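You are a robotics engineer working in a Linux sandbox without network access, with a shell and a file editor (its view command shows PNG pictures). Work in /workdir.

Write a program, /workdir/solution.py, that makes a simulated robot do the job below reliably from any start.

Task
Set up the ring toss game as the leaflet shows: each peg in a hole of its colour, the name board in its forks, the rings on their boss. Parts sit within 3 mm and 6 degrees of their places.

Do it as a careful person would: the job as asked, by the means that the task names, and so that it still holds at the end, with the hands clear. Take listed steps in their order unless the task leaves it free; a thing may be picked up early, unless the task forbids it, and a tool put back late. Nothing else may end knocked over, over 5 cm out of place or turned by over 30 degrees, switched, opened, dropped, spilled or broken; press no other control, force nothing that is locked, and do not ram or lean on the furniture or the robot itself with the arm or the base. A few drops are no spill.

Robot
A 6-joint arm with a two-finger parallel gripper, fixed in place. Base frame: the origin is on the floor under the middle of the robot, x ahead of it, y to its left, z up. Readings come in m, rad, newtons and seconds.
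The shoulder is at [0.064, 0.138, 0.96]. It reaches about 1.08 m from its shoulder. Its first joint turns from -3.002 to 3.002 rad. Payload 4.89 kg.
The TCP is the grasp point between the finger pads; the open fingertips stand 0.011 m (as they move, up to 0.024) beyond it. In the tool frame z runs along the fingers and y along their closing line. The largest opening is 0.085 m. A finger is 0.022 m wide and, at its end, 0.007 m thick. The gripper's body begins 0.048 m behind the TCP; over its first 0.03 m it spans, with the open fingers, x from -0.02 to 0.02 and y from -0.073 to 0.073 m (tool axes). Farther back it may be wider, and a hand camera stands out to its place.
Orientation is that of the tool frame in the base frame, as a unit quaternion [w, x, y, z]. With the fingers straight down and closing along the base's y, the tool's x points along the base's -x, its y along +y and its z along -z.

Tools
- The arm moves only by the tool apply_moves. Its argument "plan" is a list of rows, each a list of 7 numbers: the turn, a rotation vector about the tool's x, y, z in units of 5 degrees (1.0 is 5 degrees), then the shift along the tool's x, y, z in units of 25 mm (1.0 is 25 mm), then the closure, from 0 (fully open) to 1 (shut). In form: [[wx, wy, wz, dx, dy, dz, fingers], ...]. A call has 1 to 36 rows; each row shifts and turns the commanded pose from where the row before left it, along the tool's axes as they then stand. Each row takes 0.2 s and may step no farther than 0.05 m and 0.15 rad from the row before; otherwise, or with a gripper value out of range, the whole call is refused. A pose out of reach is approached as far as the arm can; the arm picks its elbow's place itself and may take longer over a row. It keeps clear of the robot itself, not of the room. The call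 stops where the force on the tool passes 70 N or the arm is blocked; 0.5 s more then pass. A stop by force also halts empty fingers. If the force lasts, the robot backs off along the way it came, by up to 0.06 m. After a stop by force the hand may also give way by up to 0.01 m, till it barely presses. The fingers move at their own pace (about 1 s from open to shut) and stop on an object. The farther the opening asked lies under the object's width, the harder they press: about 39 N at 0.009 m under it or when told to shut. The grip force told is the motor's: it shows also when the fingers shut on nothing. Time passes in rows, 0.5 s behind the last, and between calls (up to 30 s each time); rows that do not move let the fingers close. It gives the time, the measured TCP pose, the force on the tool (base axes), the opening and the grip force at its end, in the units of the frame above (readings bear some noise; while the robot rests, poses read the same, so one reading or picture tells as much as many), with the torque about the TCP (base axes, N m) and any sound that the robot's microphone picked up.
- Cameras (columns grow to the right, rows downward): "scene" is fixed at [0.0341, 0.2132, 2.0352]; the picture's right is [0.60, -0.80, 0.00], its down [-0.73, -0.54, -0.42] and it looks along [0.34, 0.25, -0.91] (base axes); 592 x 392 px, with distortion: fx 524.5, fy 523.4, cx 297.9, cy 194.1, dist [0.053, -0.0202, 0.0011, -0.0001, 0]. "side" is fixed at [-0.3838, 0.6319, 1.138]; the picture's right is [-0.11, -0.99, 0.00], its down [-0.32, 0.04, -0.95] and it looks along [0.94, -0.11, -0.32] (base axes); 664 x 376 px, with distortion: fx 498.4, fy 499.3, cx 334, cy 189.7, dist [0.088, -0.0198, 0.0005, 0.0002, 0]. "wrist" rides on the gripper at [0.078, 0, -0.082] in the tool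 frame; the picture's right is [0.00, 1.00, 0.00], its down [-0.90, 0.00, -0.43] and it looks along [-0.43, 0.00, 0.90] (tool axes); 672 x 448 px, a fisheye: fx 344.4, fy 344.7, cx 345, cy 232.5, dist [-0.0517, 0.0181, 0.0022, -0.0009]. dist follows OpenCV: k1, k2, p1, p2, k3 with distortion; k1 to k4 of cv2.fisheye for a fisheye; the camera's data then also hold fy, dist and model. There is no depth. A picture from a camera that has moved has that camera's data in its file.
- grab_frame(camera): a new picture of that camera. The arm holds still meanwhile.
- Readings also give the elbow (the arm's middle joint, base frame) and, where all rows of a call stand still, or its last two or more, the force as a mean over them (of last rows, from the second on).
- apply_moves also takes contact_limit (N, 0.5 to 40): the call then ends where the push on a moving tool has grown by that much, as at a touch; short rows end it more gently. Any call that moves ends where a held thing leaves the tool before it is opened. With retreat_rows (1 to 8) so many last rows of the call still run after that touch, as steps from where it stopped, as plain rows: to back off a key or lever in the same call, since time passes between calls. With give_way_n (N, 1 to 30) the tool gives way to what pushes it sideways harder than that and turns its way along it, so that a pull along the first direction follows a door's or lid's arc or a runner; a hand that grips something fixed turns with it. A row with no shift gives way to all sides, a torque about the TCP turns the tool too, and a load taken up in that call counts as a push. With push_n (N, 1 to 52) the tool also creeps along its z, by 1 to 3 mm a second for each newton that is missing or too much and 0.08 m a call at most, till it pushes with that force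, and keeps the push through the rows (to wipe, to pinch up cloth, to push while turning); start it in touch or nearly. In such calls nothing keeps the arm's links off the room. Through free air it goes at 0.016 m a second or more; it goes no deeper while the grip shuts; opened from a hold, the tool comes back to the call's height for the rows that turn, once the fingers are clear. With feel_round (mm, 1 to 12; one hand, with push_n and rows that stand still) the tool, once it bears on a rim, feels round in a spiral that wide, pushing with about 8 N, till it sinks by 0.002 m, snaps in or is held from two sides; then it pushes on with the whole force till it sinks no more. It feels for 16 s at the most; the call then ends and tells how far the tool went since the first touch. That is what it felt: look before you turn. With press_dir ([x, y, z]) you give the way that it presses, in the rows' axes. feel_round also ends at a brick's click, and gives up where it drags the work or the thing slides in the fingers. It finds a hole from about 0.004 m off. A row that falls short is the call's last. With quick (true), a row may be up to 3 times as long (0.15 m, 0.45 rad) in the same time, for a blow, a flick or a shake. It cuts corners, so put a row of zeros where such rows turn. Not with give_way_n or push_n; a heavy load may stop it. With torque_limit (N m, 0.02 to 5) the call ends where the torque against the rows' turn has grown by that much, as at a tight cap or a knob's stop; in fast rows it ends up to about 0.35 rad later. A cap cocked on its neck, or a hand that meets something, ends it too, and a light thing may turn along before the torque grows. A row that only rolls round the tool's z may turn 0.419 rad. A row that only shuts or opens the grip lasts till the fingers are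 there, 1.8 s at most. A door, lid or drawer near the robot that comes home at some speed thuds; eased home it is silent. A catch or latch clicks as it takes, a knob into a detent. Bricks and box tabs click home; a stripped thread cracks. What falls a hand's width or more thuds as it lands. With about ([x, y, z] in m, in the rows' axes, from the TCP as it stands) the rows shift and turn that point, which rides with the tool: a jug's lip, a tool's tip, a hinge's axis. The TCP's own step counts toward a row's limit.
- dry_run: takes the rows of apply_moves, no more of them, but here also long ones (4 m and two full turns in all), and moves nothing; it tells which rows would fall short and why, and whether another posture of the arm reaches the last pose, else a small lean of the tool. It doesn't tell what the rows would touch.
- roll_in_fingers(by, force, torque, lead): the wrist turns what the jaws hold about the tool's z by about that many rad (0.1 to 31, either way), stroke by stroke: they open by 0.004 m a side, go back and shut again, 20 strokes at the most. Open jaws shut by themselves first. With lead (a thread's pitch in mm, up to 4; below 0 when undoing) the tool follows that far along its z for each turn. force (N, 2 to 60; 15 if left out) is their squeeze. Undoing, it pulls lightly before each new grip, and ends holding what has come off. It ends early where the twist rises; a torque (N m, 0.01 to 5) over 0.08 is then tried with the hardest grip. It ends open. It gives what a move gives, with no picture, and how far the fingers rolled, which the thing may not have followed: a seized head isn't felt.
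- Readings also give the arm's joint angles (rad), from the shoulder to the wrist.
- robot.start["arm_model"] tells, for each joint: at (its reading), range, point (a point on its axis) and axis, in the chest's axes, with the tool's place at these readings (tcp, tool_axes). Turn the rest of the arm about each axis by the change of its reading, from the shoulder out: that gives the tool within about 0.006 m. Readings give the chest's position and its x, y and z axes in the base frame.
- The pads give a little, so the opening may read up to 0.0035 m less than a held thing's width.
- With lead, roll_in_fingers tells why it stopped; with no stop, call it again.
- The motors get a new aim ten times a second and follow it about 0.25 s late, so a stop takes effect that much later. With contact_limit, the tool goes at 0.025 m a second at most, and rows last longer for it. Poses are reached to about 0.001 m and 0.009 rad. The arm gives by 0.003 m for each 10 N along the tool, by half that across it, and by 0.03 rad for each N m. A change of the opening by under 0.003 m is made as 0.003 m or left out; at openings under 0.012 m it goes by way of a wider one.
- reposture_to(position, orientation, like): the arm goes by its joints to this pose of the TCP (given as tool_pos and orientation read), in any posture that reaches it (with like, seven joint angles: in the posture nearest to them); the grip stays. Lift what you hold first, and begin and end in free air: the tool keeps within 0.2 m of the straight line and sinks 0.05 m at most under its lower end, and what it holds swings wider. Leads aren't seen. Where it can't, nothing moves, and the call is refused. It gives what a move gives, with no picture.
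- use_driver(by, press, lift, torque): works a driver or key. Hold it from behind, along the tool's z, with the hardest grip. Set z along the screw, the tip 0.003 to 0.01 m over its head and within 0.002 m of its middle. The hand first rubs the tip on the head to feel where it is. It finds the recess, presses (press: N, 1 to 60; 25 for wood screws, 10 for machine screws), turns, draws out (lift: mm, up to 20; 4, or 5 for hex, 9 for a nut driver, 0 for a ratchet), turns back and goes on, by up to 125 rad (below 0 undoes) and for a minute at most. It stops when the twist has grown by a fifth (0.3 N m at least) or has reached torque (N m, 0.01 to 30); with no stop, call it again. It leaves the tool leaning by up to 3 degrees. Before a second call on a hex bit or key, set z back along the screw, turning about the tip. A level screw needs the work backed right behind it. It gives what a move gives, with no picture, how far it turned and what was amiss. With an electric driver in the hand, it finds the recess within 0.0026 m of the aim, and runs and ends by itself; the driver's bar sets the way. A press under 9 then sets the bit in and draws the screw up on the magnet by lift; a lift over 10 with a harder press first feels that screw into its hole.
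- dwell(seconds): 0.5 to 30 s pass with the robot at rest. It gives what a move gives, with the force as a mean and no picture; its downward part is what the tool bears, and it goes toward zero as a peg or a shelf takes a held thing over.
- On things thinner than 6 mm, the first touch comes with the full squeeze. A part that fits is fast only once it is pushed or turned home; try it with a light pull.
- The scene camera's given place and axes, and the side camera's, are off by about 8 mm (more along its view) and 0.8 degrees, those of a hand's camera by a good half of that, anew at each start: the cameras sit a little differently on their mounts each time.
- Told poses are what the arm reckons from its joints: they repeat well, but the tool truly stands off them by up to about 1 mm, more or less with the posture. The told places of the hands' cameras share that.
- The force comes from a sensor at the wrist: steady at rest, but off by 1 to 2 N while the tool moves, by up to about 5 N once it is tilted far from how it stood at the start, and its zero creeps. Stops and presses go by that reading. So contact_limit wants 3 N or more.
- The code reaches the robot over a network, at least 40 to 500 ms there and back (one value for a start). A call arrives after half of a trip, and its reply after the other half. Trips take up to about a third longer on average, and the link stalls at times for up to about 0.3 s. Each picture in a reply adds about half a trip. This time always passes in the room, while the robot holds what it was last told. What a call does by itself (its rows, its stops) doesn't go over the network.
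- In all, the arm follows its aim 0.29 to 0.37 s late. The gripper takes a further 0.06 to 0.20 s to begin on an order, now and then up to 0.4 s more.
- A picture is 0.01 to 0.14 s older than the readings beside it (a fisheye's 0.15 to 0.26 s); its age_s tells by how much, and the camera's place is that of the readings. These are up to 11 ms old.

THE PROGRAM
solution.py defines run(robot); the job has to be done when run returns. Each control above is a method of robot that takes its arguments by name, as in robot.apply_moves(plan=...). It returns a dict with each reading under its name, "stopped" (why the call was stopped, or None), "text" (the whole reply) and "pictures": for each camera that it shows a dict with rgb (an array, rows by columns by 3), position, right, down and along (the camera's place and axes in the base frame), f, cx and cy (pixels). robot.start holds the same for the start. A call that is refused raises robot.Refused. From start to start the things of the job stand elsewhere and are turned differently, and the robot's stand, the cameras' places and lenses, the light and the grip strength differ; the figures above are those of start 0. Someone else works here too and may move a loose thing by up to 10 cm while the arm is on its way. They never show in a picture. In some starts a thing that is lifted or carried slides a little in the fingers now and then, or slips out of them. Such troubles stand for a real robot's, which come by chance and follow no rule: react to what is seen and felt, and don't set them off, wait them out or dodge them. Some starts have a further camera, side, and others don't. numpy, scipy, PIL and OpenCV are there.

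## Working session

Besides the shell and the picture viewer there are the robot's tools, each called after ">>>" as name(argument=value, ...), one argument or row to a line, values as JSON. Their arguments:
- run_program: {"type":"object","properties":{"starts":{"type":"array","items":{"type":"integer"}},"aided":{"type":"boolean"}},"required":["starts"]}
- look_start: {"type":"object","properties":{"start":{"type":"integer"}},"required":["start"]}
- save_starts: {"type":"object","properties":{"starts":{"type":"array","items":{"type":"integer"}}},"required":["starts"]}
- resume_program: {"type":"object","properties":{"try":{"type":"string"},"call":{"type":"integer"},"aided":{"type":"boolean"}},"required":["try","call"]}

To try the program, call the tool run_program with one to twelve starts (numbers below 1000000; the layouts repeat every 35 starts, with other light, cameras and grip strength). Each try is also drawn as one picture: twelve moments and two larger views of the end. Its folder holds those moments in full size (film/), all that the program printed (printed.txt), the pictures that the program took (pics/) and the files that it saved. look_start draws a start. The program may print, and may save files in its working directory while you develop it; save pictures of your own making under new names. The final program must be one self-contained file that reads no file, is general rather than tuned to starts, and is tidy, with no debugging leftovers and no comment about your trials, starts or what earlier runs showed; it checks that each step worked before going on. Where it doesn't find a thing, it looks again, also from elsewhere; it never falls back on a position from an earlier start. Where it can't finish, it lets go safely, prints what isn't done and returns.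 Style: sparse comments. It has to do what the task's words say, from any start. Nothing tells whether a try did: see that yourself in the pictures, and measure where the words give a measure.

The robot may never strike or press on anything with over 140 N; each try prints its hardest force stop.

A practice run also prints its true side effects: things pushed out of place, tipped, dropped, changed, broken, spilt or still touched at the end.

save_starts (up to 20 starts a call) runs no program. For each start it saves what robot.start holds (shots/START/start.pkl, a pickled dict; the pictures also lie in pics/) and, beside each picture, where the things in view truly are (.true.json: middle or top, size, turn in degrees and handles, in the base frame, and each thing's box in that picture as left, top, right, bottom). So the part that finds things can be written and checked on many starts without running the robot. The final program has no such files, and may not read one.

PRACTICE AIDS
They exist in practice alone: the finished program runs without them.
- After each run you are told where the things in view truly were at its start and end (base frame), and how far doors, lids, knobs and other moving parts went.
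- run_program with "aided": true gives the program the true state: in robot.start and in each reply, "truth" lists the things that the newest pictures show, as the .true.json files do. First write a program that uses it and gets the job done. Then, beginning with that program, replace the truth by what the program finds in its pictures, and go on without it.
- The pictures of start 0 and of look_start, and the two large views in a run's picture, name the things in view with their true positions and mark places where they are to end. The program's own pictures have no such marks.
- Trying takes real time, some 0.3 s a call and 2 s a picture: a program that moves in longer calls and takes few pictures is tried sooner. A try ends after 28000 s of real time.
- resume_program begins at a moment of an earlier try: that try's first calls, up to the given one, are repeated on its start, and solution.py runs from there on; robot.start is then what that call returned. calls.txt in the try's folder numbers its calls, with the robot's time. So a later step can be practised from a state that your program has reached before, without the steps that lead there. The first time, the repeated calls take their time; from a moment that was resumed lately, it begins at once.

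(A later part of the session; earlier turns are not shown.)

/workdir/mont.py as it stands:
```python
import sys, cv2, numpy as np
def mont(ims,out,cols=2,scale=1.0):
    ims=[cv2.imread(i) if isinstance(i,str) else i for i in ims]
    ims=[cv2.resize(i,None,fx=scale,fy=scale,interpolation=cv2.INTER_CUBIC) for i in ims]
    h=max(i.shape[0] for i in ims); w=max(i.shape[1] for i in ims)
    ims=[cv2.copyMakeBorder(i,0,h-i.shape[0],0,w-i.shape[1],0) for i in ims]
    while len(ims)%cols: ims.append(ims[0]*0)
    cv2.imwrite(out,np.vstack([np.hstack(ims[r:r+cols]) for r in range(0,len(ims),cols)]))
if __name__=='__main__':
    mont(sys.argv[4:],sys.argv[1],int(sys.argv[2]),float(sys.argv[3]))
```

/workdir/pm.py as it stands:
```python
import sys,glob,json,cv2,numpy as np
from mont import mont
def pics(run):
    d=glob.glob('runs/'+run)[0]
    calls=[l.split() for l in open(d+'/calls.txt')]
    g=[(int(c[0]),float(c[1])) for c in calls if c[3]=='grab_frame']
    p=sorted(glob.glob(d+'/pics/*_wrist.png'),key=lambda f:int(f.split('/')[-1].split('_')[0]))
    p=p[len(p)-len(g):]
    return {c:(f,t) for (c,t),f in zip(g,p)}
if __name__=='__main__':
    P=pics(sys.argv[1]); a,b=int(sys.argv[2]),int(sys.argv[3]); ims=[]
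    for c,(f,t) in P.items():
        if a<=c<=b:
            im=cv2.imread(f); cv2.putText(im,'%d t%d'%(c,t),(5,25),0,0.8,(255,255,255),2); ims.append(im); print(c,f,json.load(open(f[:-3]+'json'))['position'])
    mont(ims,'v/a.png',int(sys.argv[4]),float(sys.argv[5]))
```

>>> run_program(
  starts=[1058,1059,1060,1061,1062,1063,1064,1065,1066,1067,1068,1075],
)

```text
start 1058: the program ran to its end; ended at 1022 s after 421 calls; force stops 0; side effects: none; picture: runs/043_start1058/film.png
truly, at the start (base frame, m): ring toss board middle [0.387, 0.517, 0.754], turned -47.0 degrees; yellow peg middle [0.255, 0.714, 0.768], turned -45.0 degrees; blue peg middle [0.29, 0.75, 0.775], turned -45.0 degrees; red peg middle [0.307, 0.839, 0.728], turned 133.0 degrees; red peg middle [0.302, 0.706, 0.752], turned 176.0 degrees; yellow peg middle [0.219, 0.75, 0.768], turned -45.0 degrees; blue peg middle [0.255, 0.785, 0.775], turned -45.0 degrees; blue peg middle [0.219, 0.82, 0.775], turned -45.0 degrees; red peg middle [0.148, 0.75, 0.76], turned -45.0 degrees; yellow peg middle [0.184, 0.785, 0.768], turned -45.0 degrees; green fork post middle [0.587, 0.396, 0.765], turned -41.0 degrees; green fork post middle [0.686, 0.304, 0.766], turned -45.0 degrees; name board middle [0.704, 0.392, 0.758], turned -45.0 degrees; orange ring middle [0.54, 0.346, 0.734], turned -45.0 degrees; orange ring middle [0.599, 0.288, 0.734], turned -45.0 degrees; orange ring middle [0.658, 0.229, 0.734], turned -45.0 degrees
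truly, at the end (base frame, m): ring toss board middle [0.387, 0.517, 0.754], turned -47.0 degrees; yellow peg middle [0.354, 0.432, 0.77], turned -72.0 degrees; blue peg middle [0.409, 0.585, 0.777], turned -84.0 degrees; red peg middle [0.304, 0.487, 0.762], turned -167.0 degrees; red peg middle [0.459, 0.53, 0.762], turned 164.0 degrees; yellow peg middle [0.356, 0.536, 0.77], turned -85.0 degrees; blue peg middle [0.253, 0.542, 0.777], turned -59.0 degrees; blue peg middle [0.407, 0.481, 0.777], turned -70.0 degrees; red peg middle [0.305, 0.591, 0.762], turned -63.0 degrees; yellow peg middle [0.358, 0.64, 0.77], turned -74.0 degrees; green fork post middle [0.5, 0.56, 0.767], turned -47.0 degrees; green fork post middle [0.391, 0.678, 0.767], turned -47.0 degrees; name board middle [0.446, 0.619, 0.798], turned -47.0 degrees; orange ring middle [0.408, 0.377, 0.75], turned 37.0 degrees; orange ring middle [0.409, 0.376, 0.762], turned 21.0 degrees; orange ring middle [0.409, 0.376, 0.774], turned 9.0 degrees
The game is set up.

start 1059: the program ran to its end; ended at 1044 s after 450 calls; force stops 0; side effects: none; picture: runs/043_start1059/film.png
truly, at the start (base frame, m): ring toss board middle [0.437, 0.571, 0.754], turned -44.0 degrees; yellow peg middle [0.289, 0.77, 0.768], turned -41.0 degrees; blue peg middle [0.322, 0.808, 0.775], turned -41.0 degrees; red peg middle [0.3, 0.703, 0.752], turned -33.0 degrees; red peg middle [0.256, 0.664, 0.752], turned -124.0 degrees; yellow peg middle [0.252, 0.802, 0.768], turned -41.0 degrees; blue peg middle [0.284, 0.84, 0.775], turned -41.0 degrees; blue peg middle [0.247, 0.873, 0.775], turned -41.0 degrees; red peg middle [0.361, 0.764, 0.728], turned 85.0 degrees; yellow peg middle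 [0.214, 0.835, 0.768], turned -41.0 degrees; green fork post middle [0.609, 0.445, 0.765], turned 11.0 degrees; green fork post middle [0.721, 0.34, 0.766], turned -45.0 degrees; name board middle [0.739, 0.428, 0.758], turned -45.0 degrees; orange ring middle [0.576, 0.382, 0.734], turned -45.0 degrees; orange ring middle [0.634, 0.323, 0.734], turned -45.0 degrees; orange ring middle [0.693, 0.265, 0.734], turned -45.0 degrees
truly, at the end (base frame, m): ring toss board middle [0.437, 0.571, 0.754], turned -44.0 degrees; yellow peg middle [0.405, 0.588, 0.77], turned -74.0 degrees; blue peg middle [0.455, 0.64, 0.777], turned -74.0 degrees; red peg middle [0.351, 0.64, 0.762], turned -109.0 degrees; red peg middle [0.355, 0.536, 0.762], turned -133.0 degrees; yellow peg middle [0.401, 0.691, 0.77], turned -72.0 degrees; blue peg middle [0.301, 0.588, 0.777], turned -75.0 degrees; blue peg middle [0.459, 0.536, 0.777], turned -76.0 degrees; red peg middle [0.509, 0.587, 0.762], turned -104.0 degrees; yellow peg middle [0.41, 0.484, 0.77], turned -65.0 degrees; green fork post middle [0.547, 0.62, 0.767], turned -44.0 degrees; green fork post middle [0.432, 0.731, 0.767], turned -44.0 degrees; name board middle [0.49, 0.675, 0.798], turned -44.0 degrees; orange ring middle [0.467, 0.432, 0.75], turned 32.0 degrees; orange ring middle [0.467, 0.432, 0.762], turned 30.0 degrees; orange ring middle [0.467, 0.431, 0.774], turned 10.0 degrees
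The game is set up.

start 1060: the program ran to its end; ended at 922 s after 402 calls; force stops 0; side effects: none; picture: runs/043_start1060/film.png
truly, at the start (base frame, m): ring toss board middle [0.339, 0.539, 0.754], turned -49.0 degrees; yellow peg middle [0.219, 0.75, 0.768], turned -45.0 degrees; blue peg middle [0.254, 0.785, 0.775], turned -45.0 degrees; red peg middle [0.28, 0.728, 0.74], turned -132.0 degrees; red peg middle [0.188, 0.908, 0.752], turned -59.0 degrees; yellow peg middle [0.184, 0.785, 0.768], turned -45.0 degrees; blue peg middle [0.219, 0.82, 0.775], turned -45.0 degrees; blue peg middle [0.184, 0.856, 0.775], turned -45.0 degrees; red peg middle [0.21, 0.659, 0.742], turned -142.0 degrees; yellow peg middle [0.148, 0.82, 0.768], turned -45.0 degrees; green fork post middle [0.563, 0.439, 0.765], turned -29.0 degrees; green fork post middle [0.65, 0.34, 0.766], turned -45.0 degrees; name board middle [0.668, 0.428, 0.758], turned -45.0 degrees; orange ring middle [0.505, 0.382, 0.734], turned -45.0 degrees; orange ring middle [0.564, 0.323, 0.734], turned -45.0 degrees; orange ring middle [0.622, 0.265, 0.734], turned -45.0 degrees
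truly, at the end (base frame, m): ring toss board middle [0.339, 0.539, 0.754], turned -49.0 degrees; yellow peg middle [0.308, 0.558, 0.77], turned -62.0 degrees; blue peg middle [0.357, 0.502, 0.777], turned -83.0 degrees; red peg middle [0.411, 0.55, 0.762], turned 13.0 degrees; red peg middle [0.259, 0.616, 0.762], turned -72.0 degrees; yellow peg middle [0.303, 0.456, 0.77], turned -85.0 degrees; blue peg middle [0.205, 0.567, 0.777], turned -60.0 degrees; blue peg middle [0.362, 0.606, 0.777], turned -68.0 degrees; red peg middle [0.254, 0.511, 0.762], turned -40.0 degrees; yellow peg middle [0.312, 0.663, 0.77], turned -69.0 degrees; green fork post middle [0.452, 0.579, 0.767], turned -49.0 degrees; green fork post middle [0.347, 0.699, 0.767], turned -49.0 degrees; name board middle [0.4, 0.639, 0.798], turned -49.0 degrees; orange ring middle [0.356, 0.398, 0.75], turned 28.0 degrees; orange ring middle [0.357, 0.397, 0.762], turned 21.0 degrees; orange ring middle [0.356, 0.398, 0.774], turned -1.0 degrees
The game is set up.

start 1061: the program ran to its end; ended at 983 s after 439 calls; force stops 0; side effects: none; picture: runs/043_start1061/film.png
truly, at the start (base frame, m): ring toss board middle [0.502, 0.573, 0.754], turned -45.0 degrees; yellow peg middle [0.348, 0.763, 0.768], turned -51.0 degrees; blue peg middle [0.387, 0.794, 0.775], turned -51.0 degrees; red peg middle [0.337, 0.677, 0.752], turned 46.0 degrees; red peg middle [0.375, 0.714, 0.728], turned -9.0 degrees; yellow peg middle [0.316, 0.802, 0.768], turned -51.0 degrees; blue peg middle [0.355, 0.833, 0.775], turned -51.0 degrees; blue peg middle [0.323, 0.872, 0.775], turned -51.0 degrees; red peg middle [0.246, 0.809, 0.76], turned -51.0 degrees; yellow peg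 middle [0.285, 0.84, 0.768], turned -51.0 degrees; green fork post middle [0.691, 0.424, 0.765], turned -111.0 degrees; green fork post middle [0.792, 0.34, 0.766], turned -45.0 degrees; name board middle [0.81, 0.428, 0.758], turned -45.0 degrees; orange ring middle [0.646, 0.382, 0.734], turned -45.0 degrees; orange ring middle [0.705, 0.323, 0.734], turned -45.0 degrees; orange ring middle [0.764, 0.265, 0.734], turned -45.0 degrees
truly, at the end (base frame, m): ring toss board middle [0.502, 0.573, 0.754], turned -45.0 degrees; yellow peg middle [0.468, 0.694, 0.77], turned -81.0 degrees; blue peg middle [0.367, 0.593, 0.777], turned -84.0 degrees; red peg middle [0.417, 0.644, 0.762], turned 5.0 degrees; red peg middle [0.574, 0.589, 0.762], turned -107.0 degrees; yellow peg middle [0.47, 0.591, 0.77], turned -71.0 degrees; blue peg middle [0.524, 0.538, 0.777], turned -92.0 degrees; blue peg middle [0.521, 0.641, 0.777], turned -62.0 degrees; red peg middle [0.419, 0.539, 0.762], turned -61.0 degrees; yellow peg middle [0.472, 0.486, 0.77], turned -99.0 degrees; green fork post middle [0.613, 0.62, 0.767], turned -45.0 degrees; green fork post middle [0.5, 0.734, 0.767], turned -45.0 degrees; name board middle [0.557, 0.677, 0.798], turned -45.0 degrees; orange ring middle [0.529, 0.433, 0.762], turned -62.0 degrees; orange ring middle [0.529, 0.433, 0.75], turned -14.0 degrees; orange ring middle [0.529, 0.433, 0.774], turned -48.0 degrees
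Trying again: something is in the way of a ring.
The game is set up.

start 1062: the program ran to its end; ended at 880 s after 384 calls; force stops 0; side effects: none; picture: runs/043_start1062/film.png
truly, at the start (base frame, m): ring toss board middle [0.357, 0.634, 0.754], turned -48.0 degrees; yellow peg middle [0.219, 0.82, 0.768], turned -45.0 degrees; blue peg middle [0.254, 0.856, 0.775], turned -45.0 degrees; red peg middle [0.112, 0.802, 0.752], turned -177.0 degrees; red peg middle [0.182, 0.734, 0.752], turned 48.0 degrees; yellow peg middle [0.184, 0.856, 0.768], turned -45.0 degrees; blue peg middle [0.219, 0.891, 0.775], turned -45.0 degrees; blue peg middle [0.184, 0.926, 0.775], turned -45.0 degrees; red peg middle [0.079, 0.833, 0.752], turned 116.0 degrees; yellow peg middle [0.148, 0.891, 0.768], turned -45.0 degrees; green fork post middle [0.567, 0.513, 0.765], turned 107.0 degrees; green fork post middle [0.65, 0.41, 0.766], turned -45.0 degrees; name board middle [0.668, 0.499, 0.758], turned -45.0 degrees; orange ring middle [0.505, 0.453, 0.734], turned -45.0 degrees; orange ring middle [0.563, 0.394, 0.734], turned -45.0 degrees; orange ring middle [0.622, 0.335, 0.734], turned -45.0 degrees
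truly, at the end (base frame, m): ring toss board middle [0.357, 0.634, 0.754], turned -48.0 degrees; yellow peg middle [0.326, 0.654, 0.77], turned -70.0 degrees; blue peg middle [0.223, 0.661, 0.777], turned -67.0 degrees; red peg middle [0.273, 0.606, 0.762], turned 157.0 degrees; red peg middle [0.276, 0.709, 0.762], turned 47.0 degrees; yellow peg middle [0.323, 0.55, 0.77], turned -80.0 degrees; blue peg middle [0.376, 0.598, 0.777], turned -80.0 degrees; blue peg middle [0.379, 0.702, 0.777], turned -57.0 degrees; red peg middle [0.43, 0.646, 0.762], turned 89.0 degrees; yellow peg middle [0.329, 0.758, 0.77], turned -71.0 degrees; green fork post middle [0.471, 0.677, 0.767], turned 132.0 degrees; green fork post middle [0.363, 0.795, 0.767], turned -48.0 degrees; name board middle [0.417, 0.736, 0.798], turned -48.0 degrees; orange ring middle [0.378, 0.494, 0.75], turned 25.0 degrees; orange ring middle [0.377, 0.493, 0.762], turned 22.0 degrees; orange ring middle [0.376, 0.493, 0.774], turned 1.0 degrees
The game is set up.

start 1063: the program ran to its end; ended at 1030 s after 412 calls; force stops 0; side effects: none; picture: runs/043_start1063/film.png
truly, at the start (base frame, m): ring toss board middle [0.423, 0.641, 0.754], turned -46.0 degrees; yellow peg middle [0.29, 0.82, 0.768], turned -45.0 degrees; blue peg middle [0.325, 0.856, 0.775], turned -45.0 degrees; red peg middle [0.254, 0.785, 0.76], turned -45.0 degrees; red peg middle [0.267, 0.968, 0.752], turned 153.0 degrees; yellow peg middle [0.254, 0.856, 0.768], turned -45.0 degrees; blue peg middle [0.29, 0.891, 0.775], turned -45.0 degrees; blue peg middle [0.254, 0.926, 0.775], turned -45.0 degrees; red peg middle [0.349, 0.935, 0.728], turned 134.0 degrees; yellow peg middle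 [0.219, 0.891, 0.768], turned -45.0 degrees; green fork post middle [0.626, 0.524, 0.765], turned -159.0 degrees; green fork post middle [0.721, 0.41, 0.766], turned -45.0 degrees; name board middle [0.739, 0.499, 0.758], turned -45.0 degrees; orange ring middle [0.575, 0.453, 0.734], turned -45.0 degrees; orange ring middle [0.634, 0.394, 0.734], turned -45.0 degrees; orange ring middle [0.693, 0.335, 0.734], turned -45.0 degrees
truly, at the end (base frame, m): ring toss board middle [0.423, 0.641, 0.754], turned -46.0 degrees; yellow peg middle [0.392, 0.556, 0.77], turned -78.0 degrees; blue peg middle [0.443, 0.606, 0.777], turned -72.0 degrees; red peg middle [0.496, 0.655, 0.762], turned -63.0 degrees; red peg middle [0.339, 0.61, 0.762], turned 137.0 degrees; yellow peg middle [0.392, 0.66, 0.77], turned -84.0 degrees; blue peg middle [0.288, 0.665, 0.777], turned -49.0 degrees; blue peg middle [0.443, 0.709, 0.777], turned -66.0 degrees; red peg middle [0.34, 0.714, 0.762], turned 88.0 degrees; yellow peg middle [0.392, 0.763, 0.77], turned -56.0 degrees; green fork post middle [0.424, 0.801, 0.767], turned -46.0 degrees; green fork post middle [0.535, 0.686, 0.767], turned -46.0 degrees; name board middle [0.48, 0.743, 0.798], turned -46.0 degrees; orange ring middle [0.446, 0.502, 0.75], turned 27.0 degrees; orange ring middle [0.447, 0.501, 0.762], turned 24.0 degrees; orange ring middle [0.446, 0.501, 0.774], turned -5.0 degrees
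The game is set up.

start 1064: the program ran to its end; ended at 1101 s after 415 calls; force stops 0; side effects: none; picture: runs/043_start1064/film.png
truly, at the start (base frame, m): ring toss board middle [0.431, 0.644, 0.754], turned -45.0 degrees; yellow peg middle [0.29, 0.82, 0.768], turned -45.0 degrees; blue peg middle [0.325, 0.856, 0.775], turned -45.0 degrees; red peg middle [0.133, 0.851, 0.752], turned 178.0 degrees; red peg middle [0.338, 0.813, 0.752], turned -151.0 degrees; yellow peg middle [0.254, 0.856, 0.768], turned -45.0 degrees; blue peg middle [0.29, 0.891, 0.775], turned -45.0 degrees; blue peg middle [0.254, 0.926, 0.775], turned -45.0 degrees; red peg middle [0.148, 0.914, 0.728], turned 44.0 degrees; yellow peg middle [0.219, 0.891, 0.768], turned -45.0 degrees; green fork post middle [0.626, 0.51, 0.765], turned -83.0 degrees; green fork post middle [0.721, 0.41, 0.766], turned -45.0 degrees; name board middle [0.739, 0.499, 0.758], turned -45.0 degrees; orange ring middle [0.575, 0.453, 0.734], turned -45.0 degrees; orange ring middle [0.634, 0.394, 0.734], turned -45.0 degrees; orange ring middle [0.693, 0.335, 0.734], turned -45.0 degrees
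truly, at the end (base frame, m): ring toss board middle [0.431, 0.644, 0.754], turned -45.0 degrees; yellow peg middle [0.402, 0.557, 0.77], turned -78.0 degrees; blue peg middle [0.451, 0.712, 0.777], turned -83.0 degrees; red peg middle [0.504, 0.659, 0.762], turned 155.0 degrees; red peg middle [0.348, 0.61, 0.762], turned -161.0 degrees; yellow peg middle [0.4, 0.661, 0.77], turned -78.0 degrees; blue peg middle [0.452, 0.608, 0.777], turned -63.0 degrees; blue peg middle [0.296, 0.663, 0.777], turned -52.0 degrees; red peg middle [0.347, 0.714, 0.762], turned -120.0 degrees; yellow peg middle [0.397, 0.765, 0.77], turned -66.0 degrees; green fork post middle [0.542, 0.691, 0.767], turned -45.0 degrees; green fork post middle [0.43, 0.804, 0.767], turned -45.0 degrees; name board middle [0.486, 0.748, 0.798], turned -45.0 degrees; orange ring middle [0.459, 0.504, 0.75], turned 27.0 degrees; orange ring middle [0.459, 0.504, 0.762], turned 34.0 degrees; orange ring middle [0.458, 0.504, 0.774], turned 3.0 degrees
The game is set up.

start 1065: the program ran to its end; ended at 1212 s after 500 calls; force stops 0; side effects: none; picture: runs/043_start1065/film.png
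truly, at the start (base frame, m): ring toss board middle [0.256, 0.54, 0.754], turned -44.0 degrees; yellow peg middle [0.148, 0.75, 0.768], turned -45.0 degrees; blue peg middle [0.184, 0.785, 0.775], turned -45.0 degrees; red peg middle [0.143, 0.666, 0.746], turned -123.0 degrees; red peg middle [0.025, 0.855, 0.728], turned -123.0 degrees; yellow peg middle [0.113, 0.785, 0.768], turned -45.0 degrees; blue peg middle [0.148, 0.82, 0.775], turned -45.0 degrees; blue peg middle [0.113, 0.856, 0.775], turned -45.0 degrees; red peg middle [0.015, 0.717, 0.728], turned -52.0 degrees; yellow peg middle [0.078, 0.82, 0.768], turned -45.0 degrees; green fork post middle [0.542, 0.428, 0.765], turned -42.0 degrees; green fork post middle [0.58, 0.34, 0.766], turned -45.0 degrees; name board middle [0.597, 0.428, 0.758], turned -45.0 degrees; orange ring middle [0.434, 0.382, 0.734], turned -45.0 degrees; orange ring middle [0.493, 0.323, 0.734], turned -45.0 degrees; orange ring middle [0.551, 0.265, 0.734], turned -45.0 degrees
truly, at the end (base frame, m): ring toss board middle [0.257, 0.54, 0.754], turned -44.0 degrees; yellow peg middle [0.225, 0.558, 0.77], turned -67.0 degrees; blue peg middle [0.279, 0.505, 0.777], turned -83.0 degrees; red peg middle [0.171, 0.61, 0.762], turned -134.0 degrees; red peg middle [0.328, 0.557, 0.762], turned 152.0 degrees; yellow peg middle [0.229, 0.454, 0.77], turned -60.0 degrees; blue peg middle [0.121, 0.559, 0.777], turned -48.0 degrees; blue peg middle [0.275, 0.61, 0.777], turned -72.0 degrees; red peg middle [0.175, 0.506, 0.762], turned -164.0 degrees; yellow peg middle [0.221, 0.662, 0.77], turned -73.0 degrees; green fork post middle [0.252, 0.701, 0.767], turned -44.0 degrees; green fork post middle [0.367, 0.59, 0.767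], turned -44.0 degrees; name board middle [0.309, 0.646, 0.798], turned -44.0 degrees; orange ring middle [0.286, 0.401, 0.774], turned -20.0 degrees; orange ring middle [0.286, 0.4, 0.762], turned 4.0 degrees; orange ring middle [0.283, 0.402, 0.75], turned 0.0 degrees
The game is set up.

start 1066: the program ran to its end; ended at 1007 s after 396 calls; force stops 0; side effects: none; picture: runs/043_start1066/film.png
truly, at the start (base frame, m): ring toss board middle [0.431, 0.644, 0.754], turned -45.0 degrees; yellow peg middle [0.29, 0.82, 0.768], turned -45.0 degrees; blue peg middle [0.325, 0.856, 0.775], turned -45.0 degrees; red peg middle [0.365, 0.872, 0.752], turned 171.0 degrees; red peg middle [0.148, 0.873, 0.752], turned 89.0 degrees; yellow peg middle [0.254, 0.856, 0.768], turned -45.0 degrees; blue peg middle [0.29, 0.891, 0.775], turned -45.0 degrees; blue peg middle [0.254, 0.926, 0.775], turned -45.0 degrees; red peg middle [0.295, 0.769, 0.752], turned 45.0 degrees; yellow peg middle [0.219, 0.891, 0.768], turned -45.0 degrees; green fork post middle [0.624, 0.514, 0.765], turned -47.0 degrees; green fork post middle [0.721, 0.41, 0.766], turned -45.0 degrees; name board middle [0.739, 0.499, 0.758], turned -45.0 degrees; orange ring middle [0.575, 0.453, 0.734], turned -45.0 degrees; orange ring middle [0.634, 0.394, 0.734], turned -45.0 degrees; orange ring middle [0.693, 0.335, 0.734], turned -45.0 degrees
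truly, at the end (base frame, m): ring toss board middle [0.431, 0.644, 0.754], turned -45.0 degrees; yellow peg middle [0.402, 0.557, 0.77], turned -80.0 degrees; blue peg middle [0.45, 0.712, 0.777], turned -72.0 degrees; red peg middle [0.347, 0.714, 0.762], turned 165.0 degrees; red peg middle [0.349, 0.61, 0.762], turned 63.0 degrees; yellow peg middle [0.4, 0.661, 0.77], turned -82.0 degrees; blue peg middle [0.453, 0.608, 0.777], turned -67.0 degrees; blue peg middle [0.296, 0.663, 0.777], turned -44.0 degrees; red peg middle [0.503, 0.659, 0.762], turned 34.0 degrees; yellow peg middle [0.397, 0.765, 0.77], turned -60.0 degrees; green fork post middle [0.543, 0.691, 0.767], turned -45.0 degrees; green fork post middle [0.429, 0.804, 0.767], turned -45.0 degrees; name board middle [0.487, 0.747, 0.798], turned -45.0 degrees; orange ring middle [0.459, 0.505, 0.75], turned 31.0 degrees; orange ring middle [0.458, 0.504, 0.762], turned 28.0 degrees; orange ring middle [0.458, 0.504, 0.774], turned -3.0 degrees
Trying again: a ring was moved.
The game is set up.

start 1067: the program ran to its end; ended at 964 s after 413 calls; force stops 0; side effects: none; picture: runs/043_start1067/film.png
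truly, at the start (base frame, m): ring toss board middle [0.431, 0.573, 0.754], turned -45.0 degrees; yellow peg middle [0.29, 0.75, 0.768], turned -45.0 degrees; blue peg middle [0.325, 0.785, 0.775], turned -45.0 degrees; red peg middle [0.35, 0.86, 0.728], turned -48.0 degrees; red peg middle [0.219, 0.75, 0.76], turned -45.0 degrees; yellow peg middle [0.254, 0.785, 0.768], turned -45.0 degrees; blue peg middle [0.29, 0.82, 0.775], turned -45.0 degrees; blue peg middle [0.254, 0.856, 0.775], turned -45.0 degrees; red peg middle [0.31, 0.714, 0.752], turned 78.0 degrees; yellow peg middle [0.219, 0.82, 0.768], turned -45.0 degrees; green fork post middle [0.624, 0.443, 0.765], turned -28.0 degrees; green fork post middle [0.721, 0.34, 0.766], turned -45.0 degrees; name board middle [0.739, 0.428, 0.758], turned -45.0 degrees; orange ring middle [0.576, 0.382, 0.734], turned -45.0 degrees; orange ring middle [0.634, 0.323, 0.734], turned -45.0 degrees; orange ring middle [0.693, 0.265, 0.734], turned -45.0 degrees
truly, at the end (base frame, m): ring toss board middle [0.431, 0.573, 0.754], turned -45.0 degrees; yellow peg middle [0.399, 0.591, 0.77], turned -78.0 degrees; blue peg middle [0.45, 0.641, 0.777], turned -71.0 degrees; red peg middle [0.503, 0.588, 0.762], turned 75.0 degrees; red peg middle [0.346, 0.644, 0.762], turned -62.0 degrees; yellow peg middle [0.397, 0.694, 0.77], turned -75.0 degrees; blue peg middle [0.452, 0.538, 0.777], turned -77.0 degrees; blue peg middle [0.295, 0.593, 0.777], turned -52.0 degrees; red peg middle [0.348, 0.54, 0.762], turned 65.0 degrees; yellow peg middle [0.401, 0.487, 0.77], turned -65.0 degrees; green fork post middle [0.542, 0.621, 0.767], turned -45.0 degrees; green fork post middle [0.429, 0.734, 0.767], turned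 -45.0 degrees; name board middle [0.486, 0.677, 0.798], turned -45.0 degrees; orange ring middle [0.457, 0.434, 0.75], turned 31.0 degrees; orange ring middle [0.458, 0.435, 0.762], turned 22.0 degrees; orange ring middle [0.457, 0.434, 0.774], turned 10.0 degrees
The game is set up.

start 1068: the program ran to its end; ended at 3311 s after 1201 calls; force stops 0; side effects: none; picture: runs/043_start1068/film.png
truly, at the start (base frame, m): ring toss board middle [0.367, 0.566, 0.754], turned -44.0 degrees; yellow peg middle [0.219, 0.75, 0.768], turned -45.0 degrees; blue peg middle [0.254, 0.785, 0.775], turned -45.0 degrees; red peg middle [0.238, 0.686, 0.742], turned -128.0 degrees; red peg middle [0.284, 0.759, 0.752], turned -30.0 degrees; yellow peg middle [0.184, 0.785, 0.768], turned -45.0 degrees; blue peg middle [0.219, 0.82, 0.775], turned -45.0 degrees; blue peg middle [0.184, 0.856, 0.775], turned -45.0 degrees; red peg middle [0.113, 0.697, 0.728], turned 125.0 degrees; yellow peg middle [0.148, 0.82, 0.768], turned -45.0 degrees; green fork post middle [0.562, 0.438, 0.765], turned 108.0 degrees; green fork post middle [0.65, 0.34, 0.766], turned -45.0 degrees; name board middle [0.668, 0.428, 0.758], turned -45.0 degrees; orange ring middle [0.505, 0.382, 0.734], turned -45.0 degrees; orange ring middle [0.564, 0.323, 0.734], turned -45.0 degrees; orange ring middle [0.622, 0.265, 0.734], turned -45.0 degrees
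truly, at the end (base frame, m): ring toss board middle [0.366, 0.566, 0.754], turned -43.0 degrees; yellow peg middle [0.329, 0.686, 0.77], turned -44.0 degrees; blue peg middle [0.384, 0.635, 0.777], turned -78.0 degrees; red peg middle [0.284, 0.531, 0.762], turned 170.0 degrees; red peg middle [0.438, 0.583, 0.762], turned -63.0 degrees; yellow peg middle [0.339, 0.479, 0.77], turned -73.0 degrees; blue peg middle [0.23, 0.583, 0.777], turned -59.0 degrees; blue peg middle [0.388, 0.531, 0.777], turned -58.0 degrees; red peg middle [0.28, 0.634, 0.762], turned -103.0 degrees; yellow peg middle [0.334, 0.583, 0.77], turned -73.0 degrees; green fork post middle [0.476, 0.616, 0.767], turned 136.0 degrees; green fork post middle [0.36, 0.726, 0.767], turned -43.0 degrees; name board middle [0.418, 0.671, 0.798], turned -44.0 degrees; orange ring middle [0.505, 0.382, 0.734], turned -45.0 degrees; orange ring middle [0.563, 0.323, 0.734], turned -45.0 degrees; orange ring middle [0.622, 0.265, 0.734], turned -45.0 degrees
A yellow peg is nowhere to be seen.
A ring is nowhere to be seen.
A ring is nowhere to be seen.
A ring is nowhere to be seen.
Not done: ring.

start 1075: the program ran to its end; ended at 971 s after 428 calls; force stops 0; side effects: none; picture: runs/043_start1075/film.png
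truly, at the start (base frame, m): ring toss board middle [0.319, 0.592, 0.754], turned -40.0 degrees; yellow peg middle [0.184, 0.785, 0.768], turned -45.0 degrees; blue peg middle [0.219, 0.82, 0.775], turned -45.0 degrees; red peg middle [0.05, 0.891, 0.728], turned -128.0 degrees; red peg middle [0.113, 0.785, 0.76], turned -45.0 degrees; yellow peg middle [0.148, 0.82, 0.768], turned -45.0 degrees; blue peg middle [0.184, 0.856, 0.775], turned -45.0 degrees; blue peg middle [0.148, 0.891, 0.775], turned -45.0 degrees; red peg middle [0.022, 0.787, 0.728], turned -55.0 degrees; yellow peg middle [0.113, 0.856, 0.768], turned -45.0 degrees; green fork post middle [0.454, 0.343, 0.757], turned 137.0 degrees; green fork post middle [0.615, 0.375, 0.766], turned -45.0 degrees; name board middle [0.633, 0.463, 0.758], turned -45.0 degrees; orange ring middle [0.47, 0.417, 0.734], turned -45.0 degrees; orange ring middle [0.528, 0.359, 0.734], turned -45.0 degrees; orange ring middle [0.587, 0.3, 0.734], turned -45.0 degrees
truly, at the end (base frame, m): ring toss board middle [0.319, 0.592, 0.754], turned -40.0 degrees; yellow peg middle [0.296, 0.503, 0.77], turned -73.0 degrees; blue peg middle [0.182, 0.6, 0.777], turned -59.0 degrees; red peg middle [0.228, 0.656, 0.762], turned 140.0 degrees; red peg middle [0.389, 0.613, 0.762], turned -73.0 degrees; yellow peg middle [0.286, 0.607, 0.77], turned -70.0 degrees; blue peg middle [0.342, 0.558, 0.777], turned -78.0 degrees; blue peg middle [0.331, 0.662, 0.777], turned -61.0 degrees; red peg middle [0.239, 0.552, 0.762], turned 69.0 degrees; yellow peg middle [0.275, 0.71, 0.77], turned -67.0 degrees; green fork post middle [0.425, 0.648, 0.767], turned 140.0 degrees; green fork post middle [0.303, 0.752, 0.767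], turned -41.0 degrees; name board middle [0.364, 0.7, 0.798], turned -41.0 degrees; orange ring middle [0.357, 0.455, 0.75], turned -48.0 degrees; orange ring middle [0.357, 0.455, 0.762], turned 34.0 degrees; orange ring middle [0.358, 0.455, 0.774], turned 11.0 degrees
The game is set up.
```

```bash
cd /workdir && export OMP_NUM_THREADS=1; cmp solution.py runs/043_start1068/solution.py; python pm.py 043_start1068 0 42 5 0.6 | wc -l
```

```text
19
```

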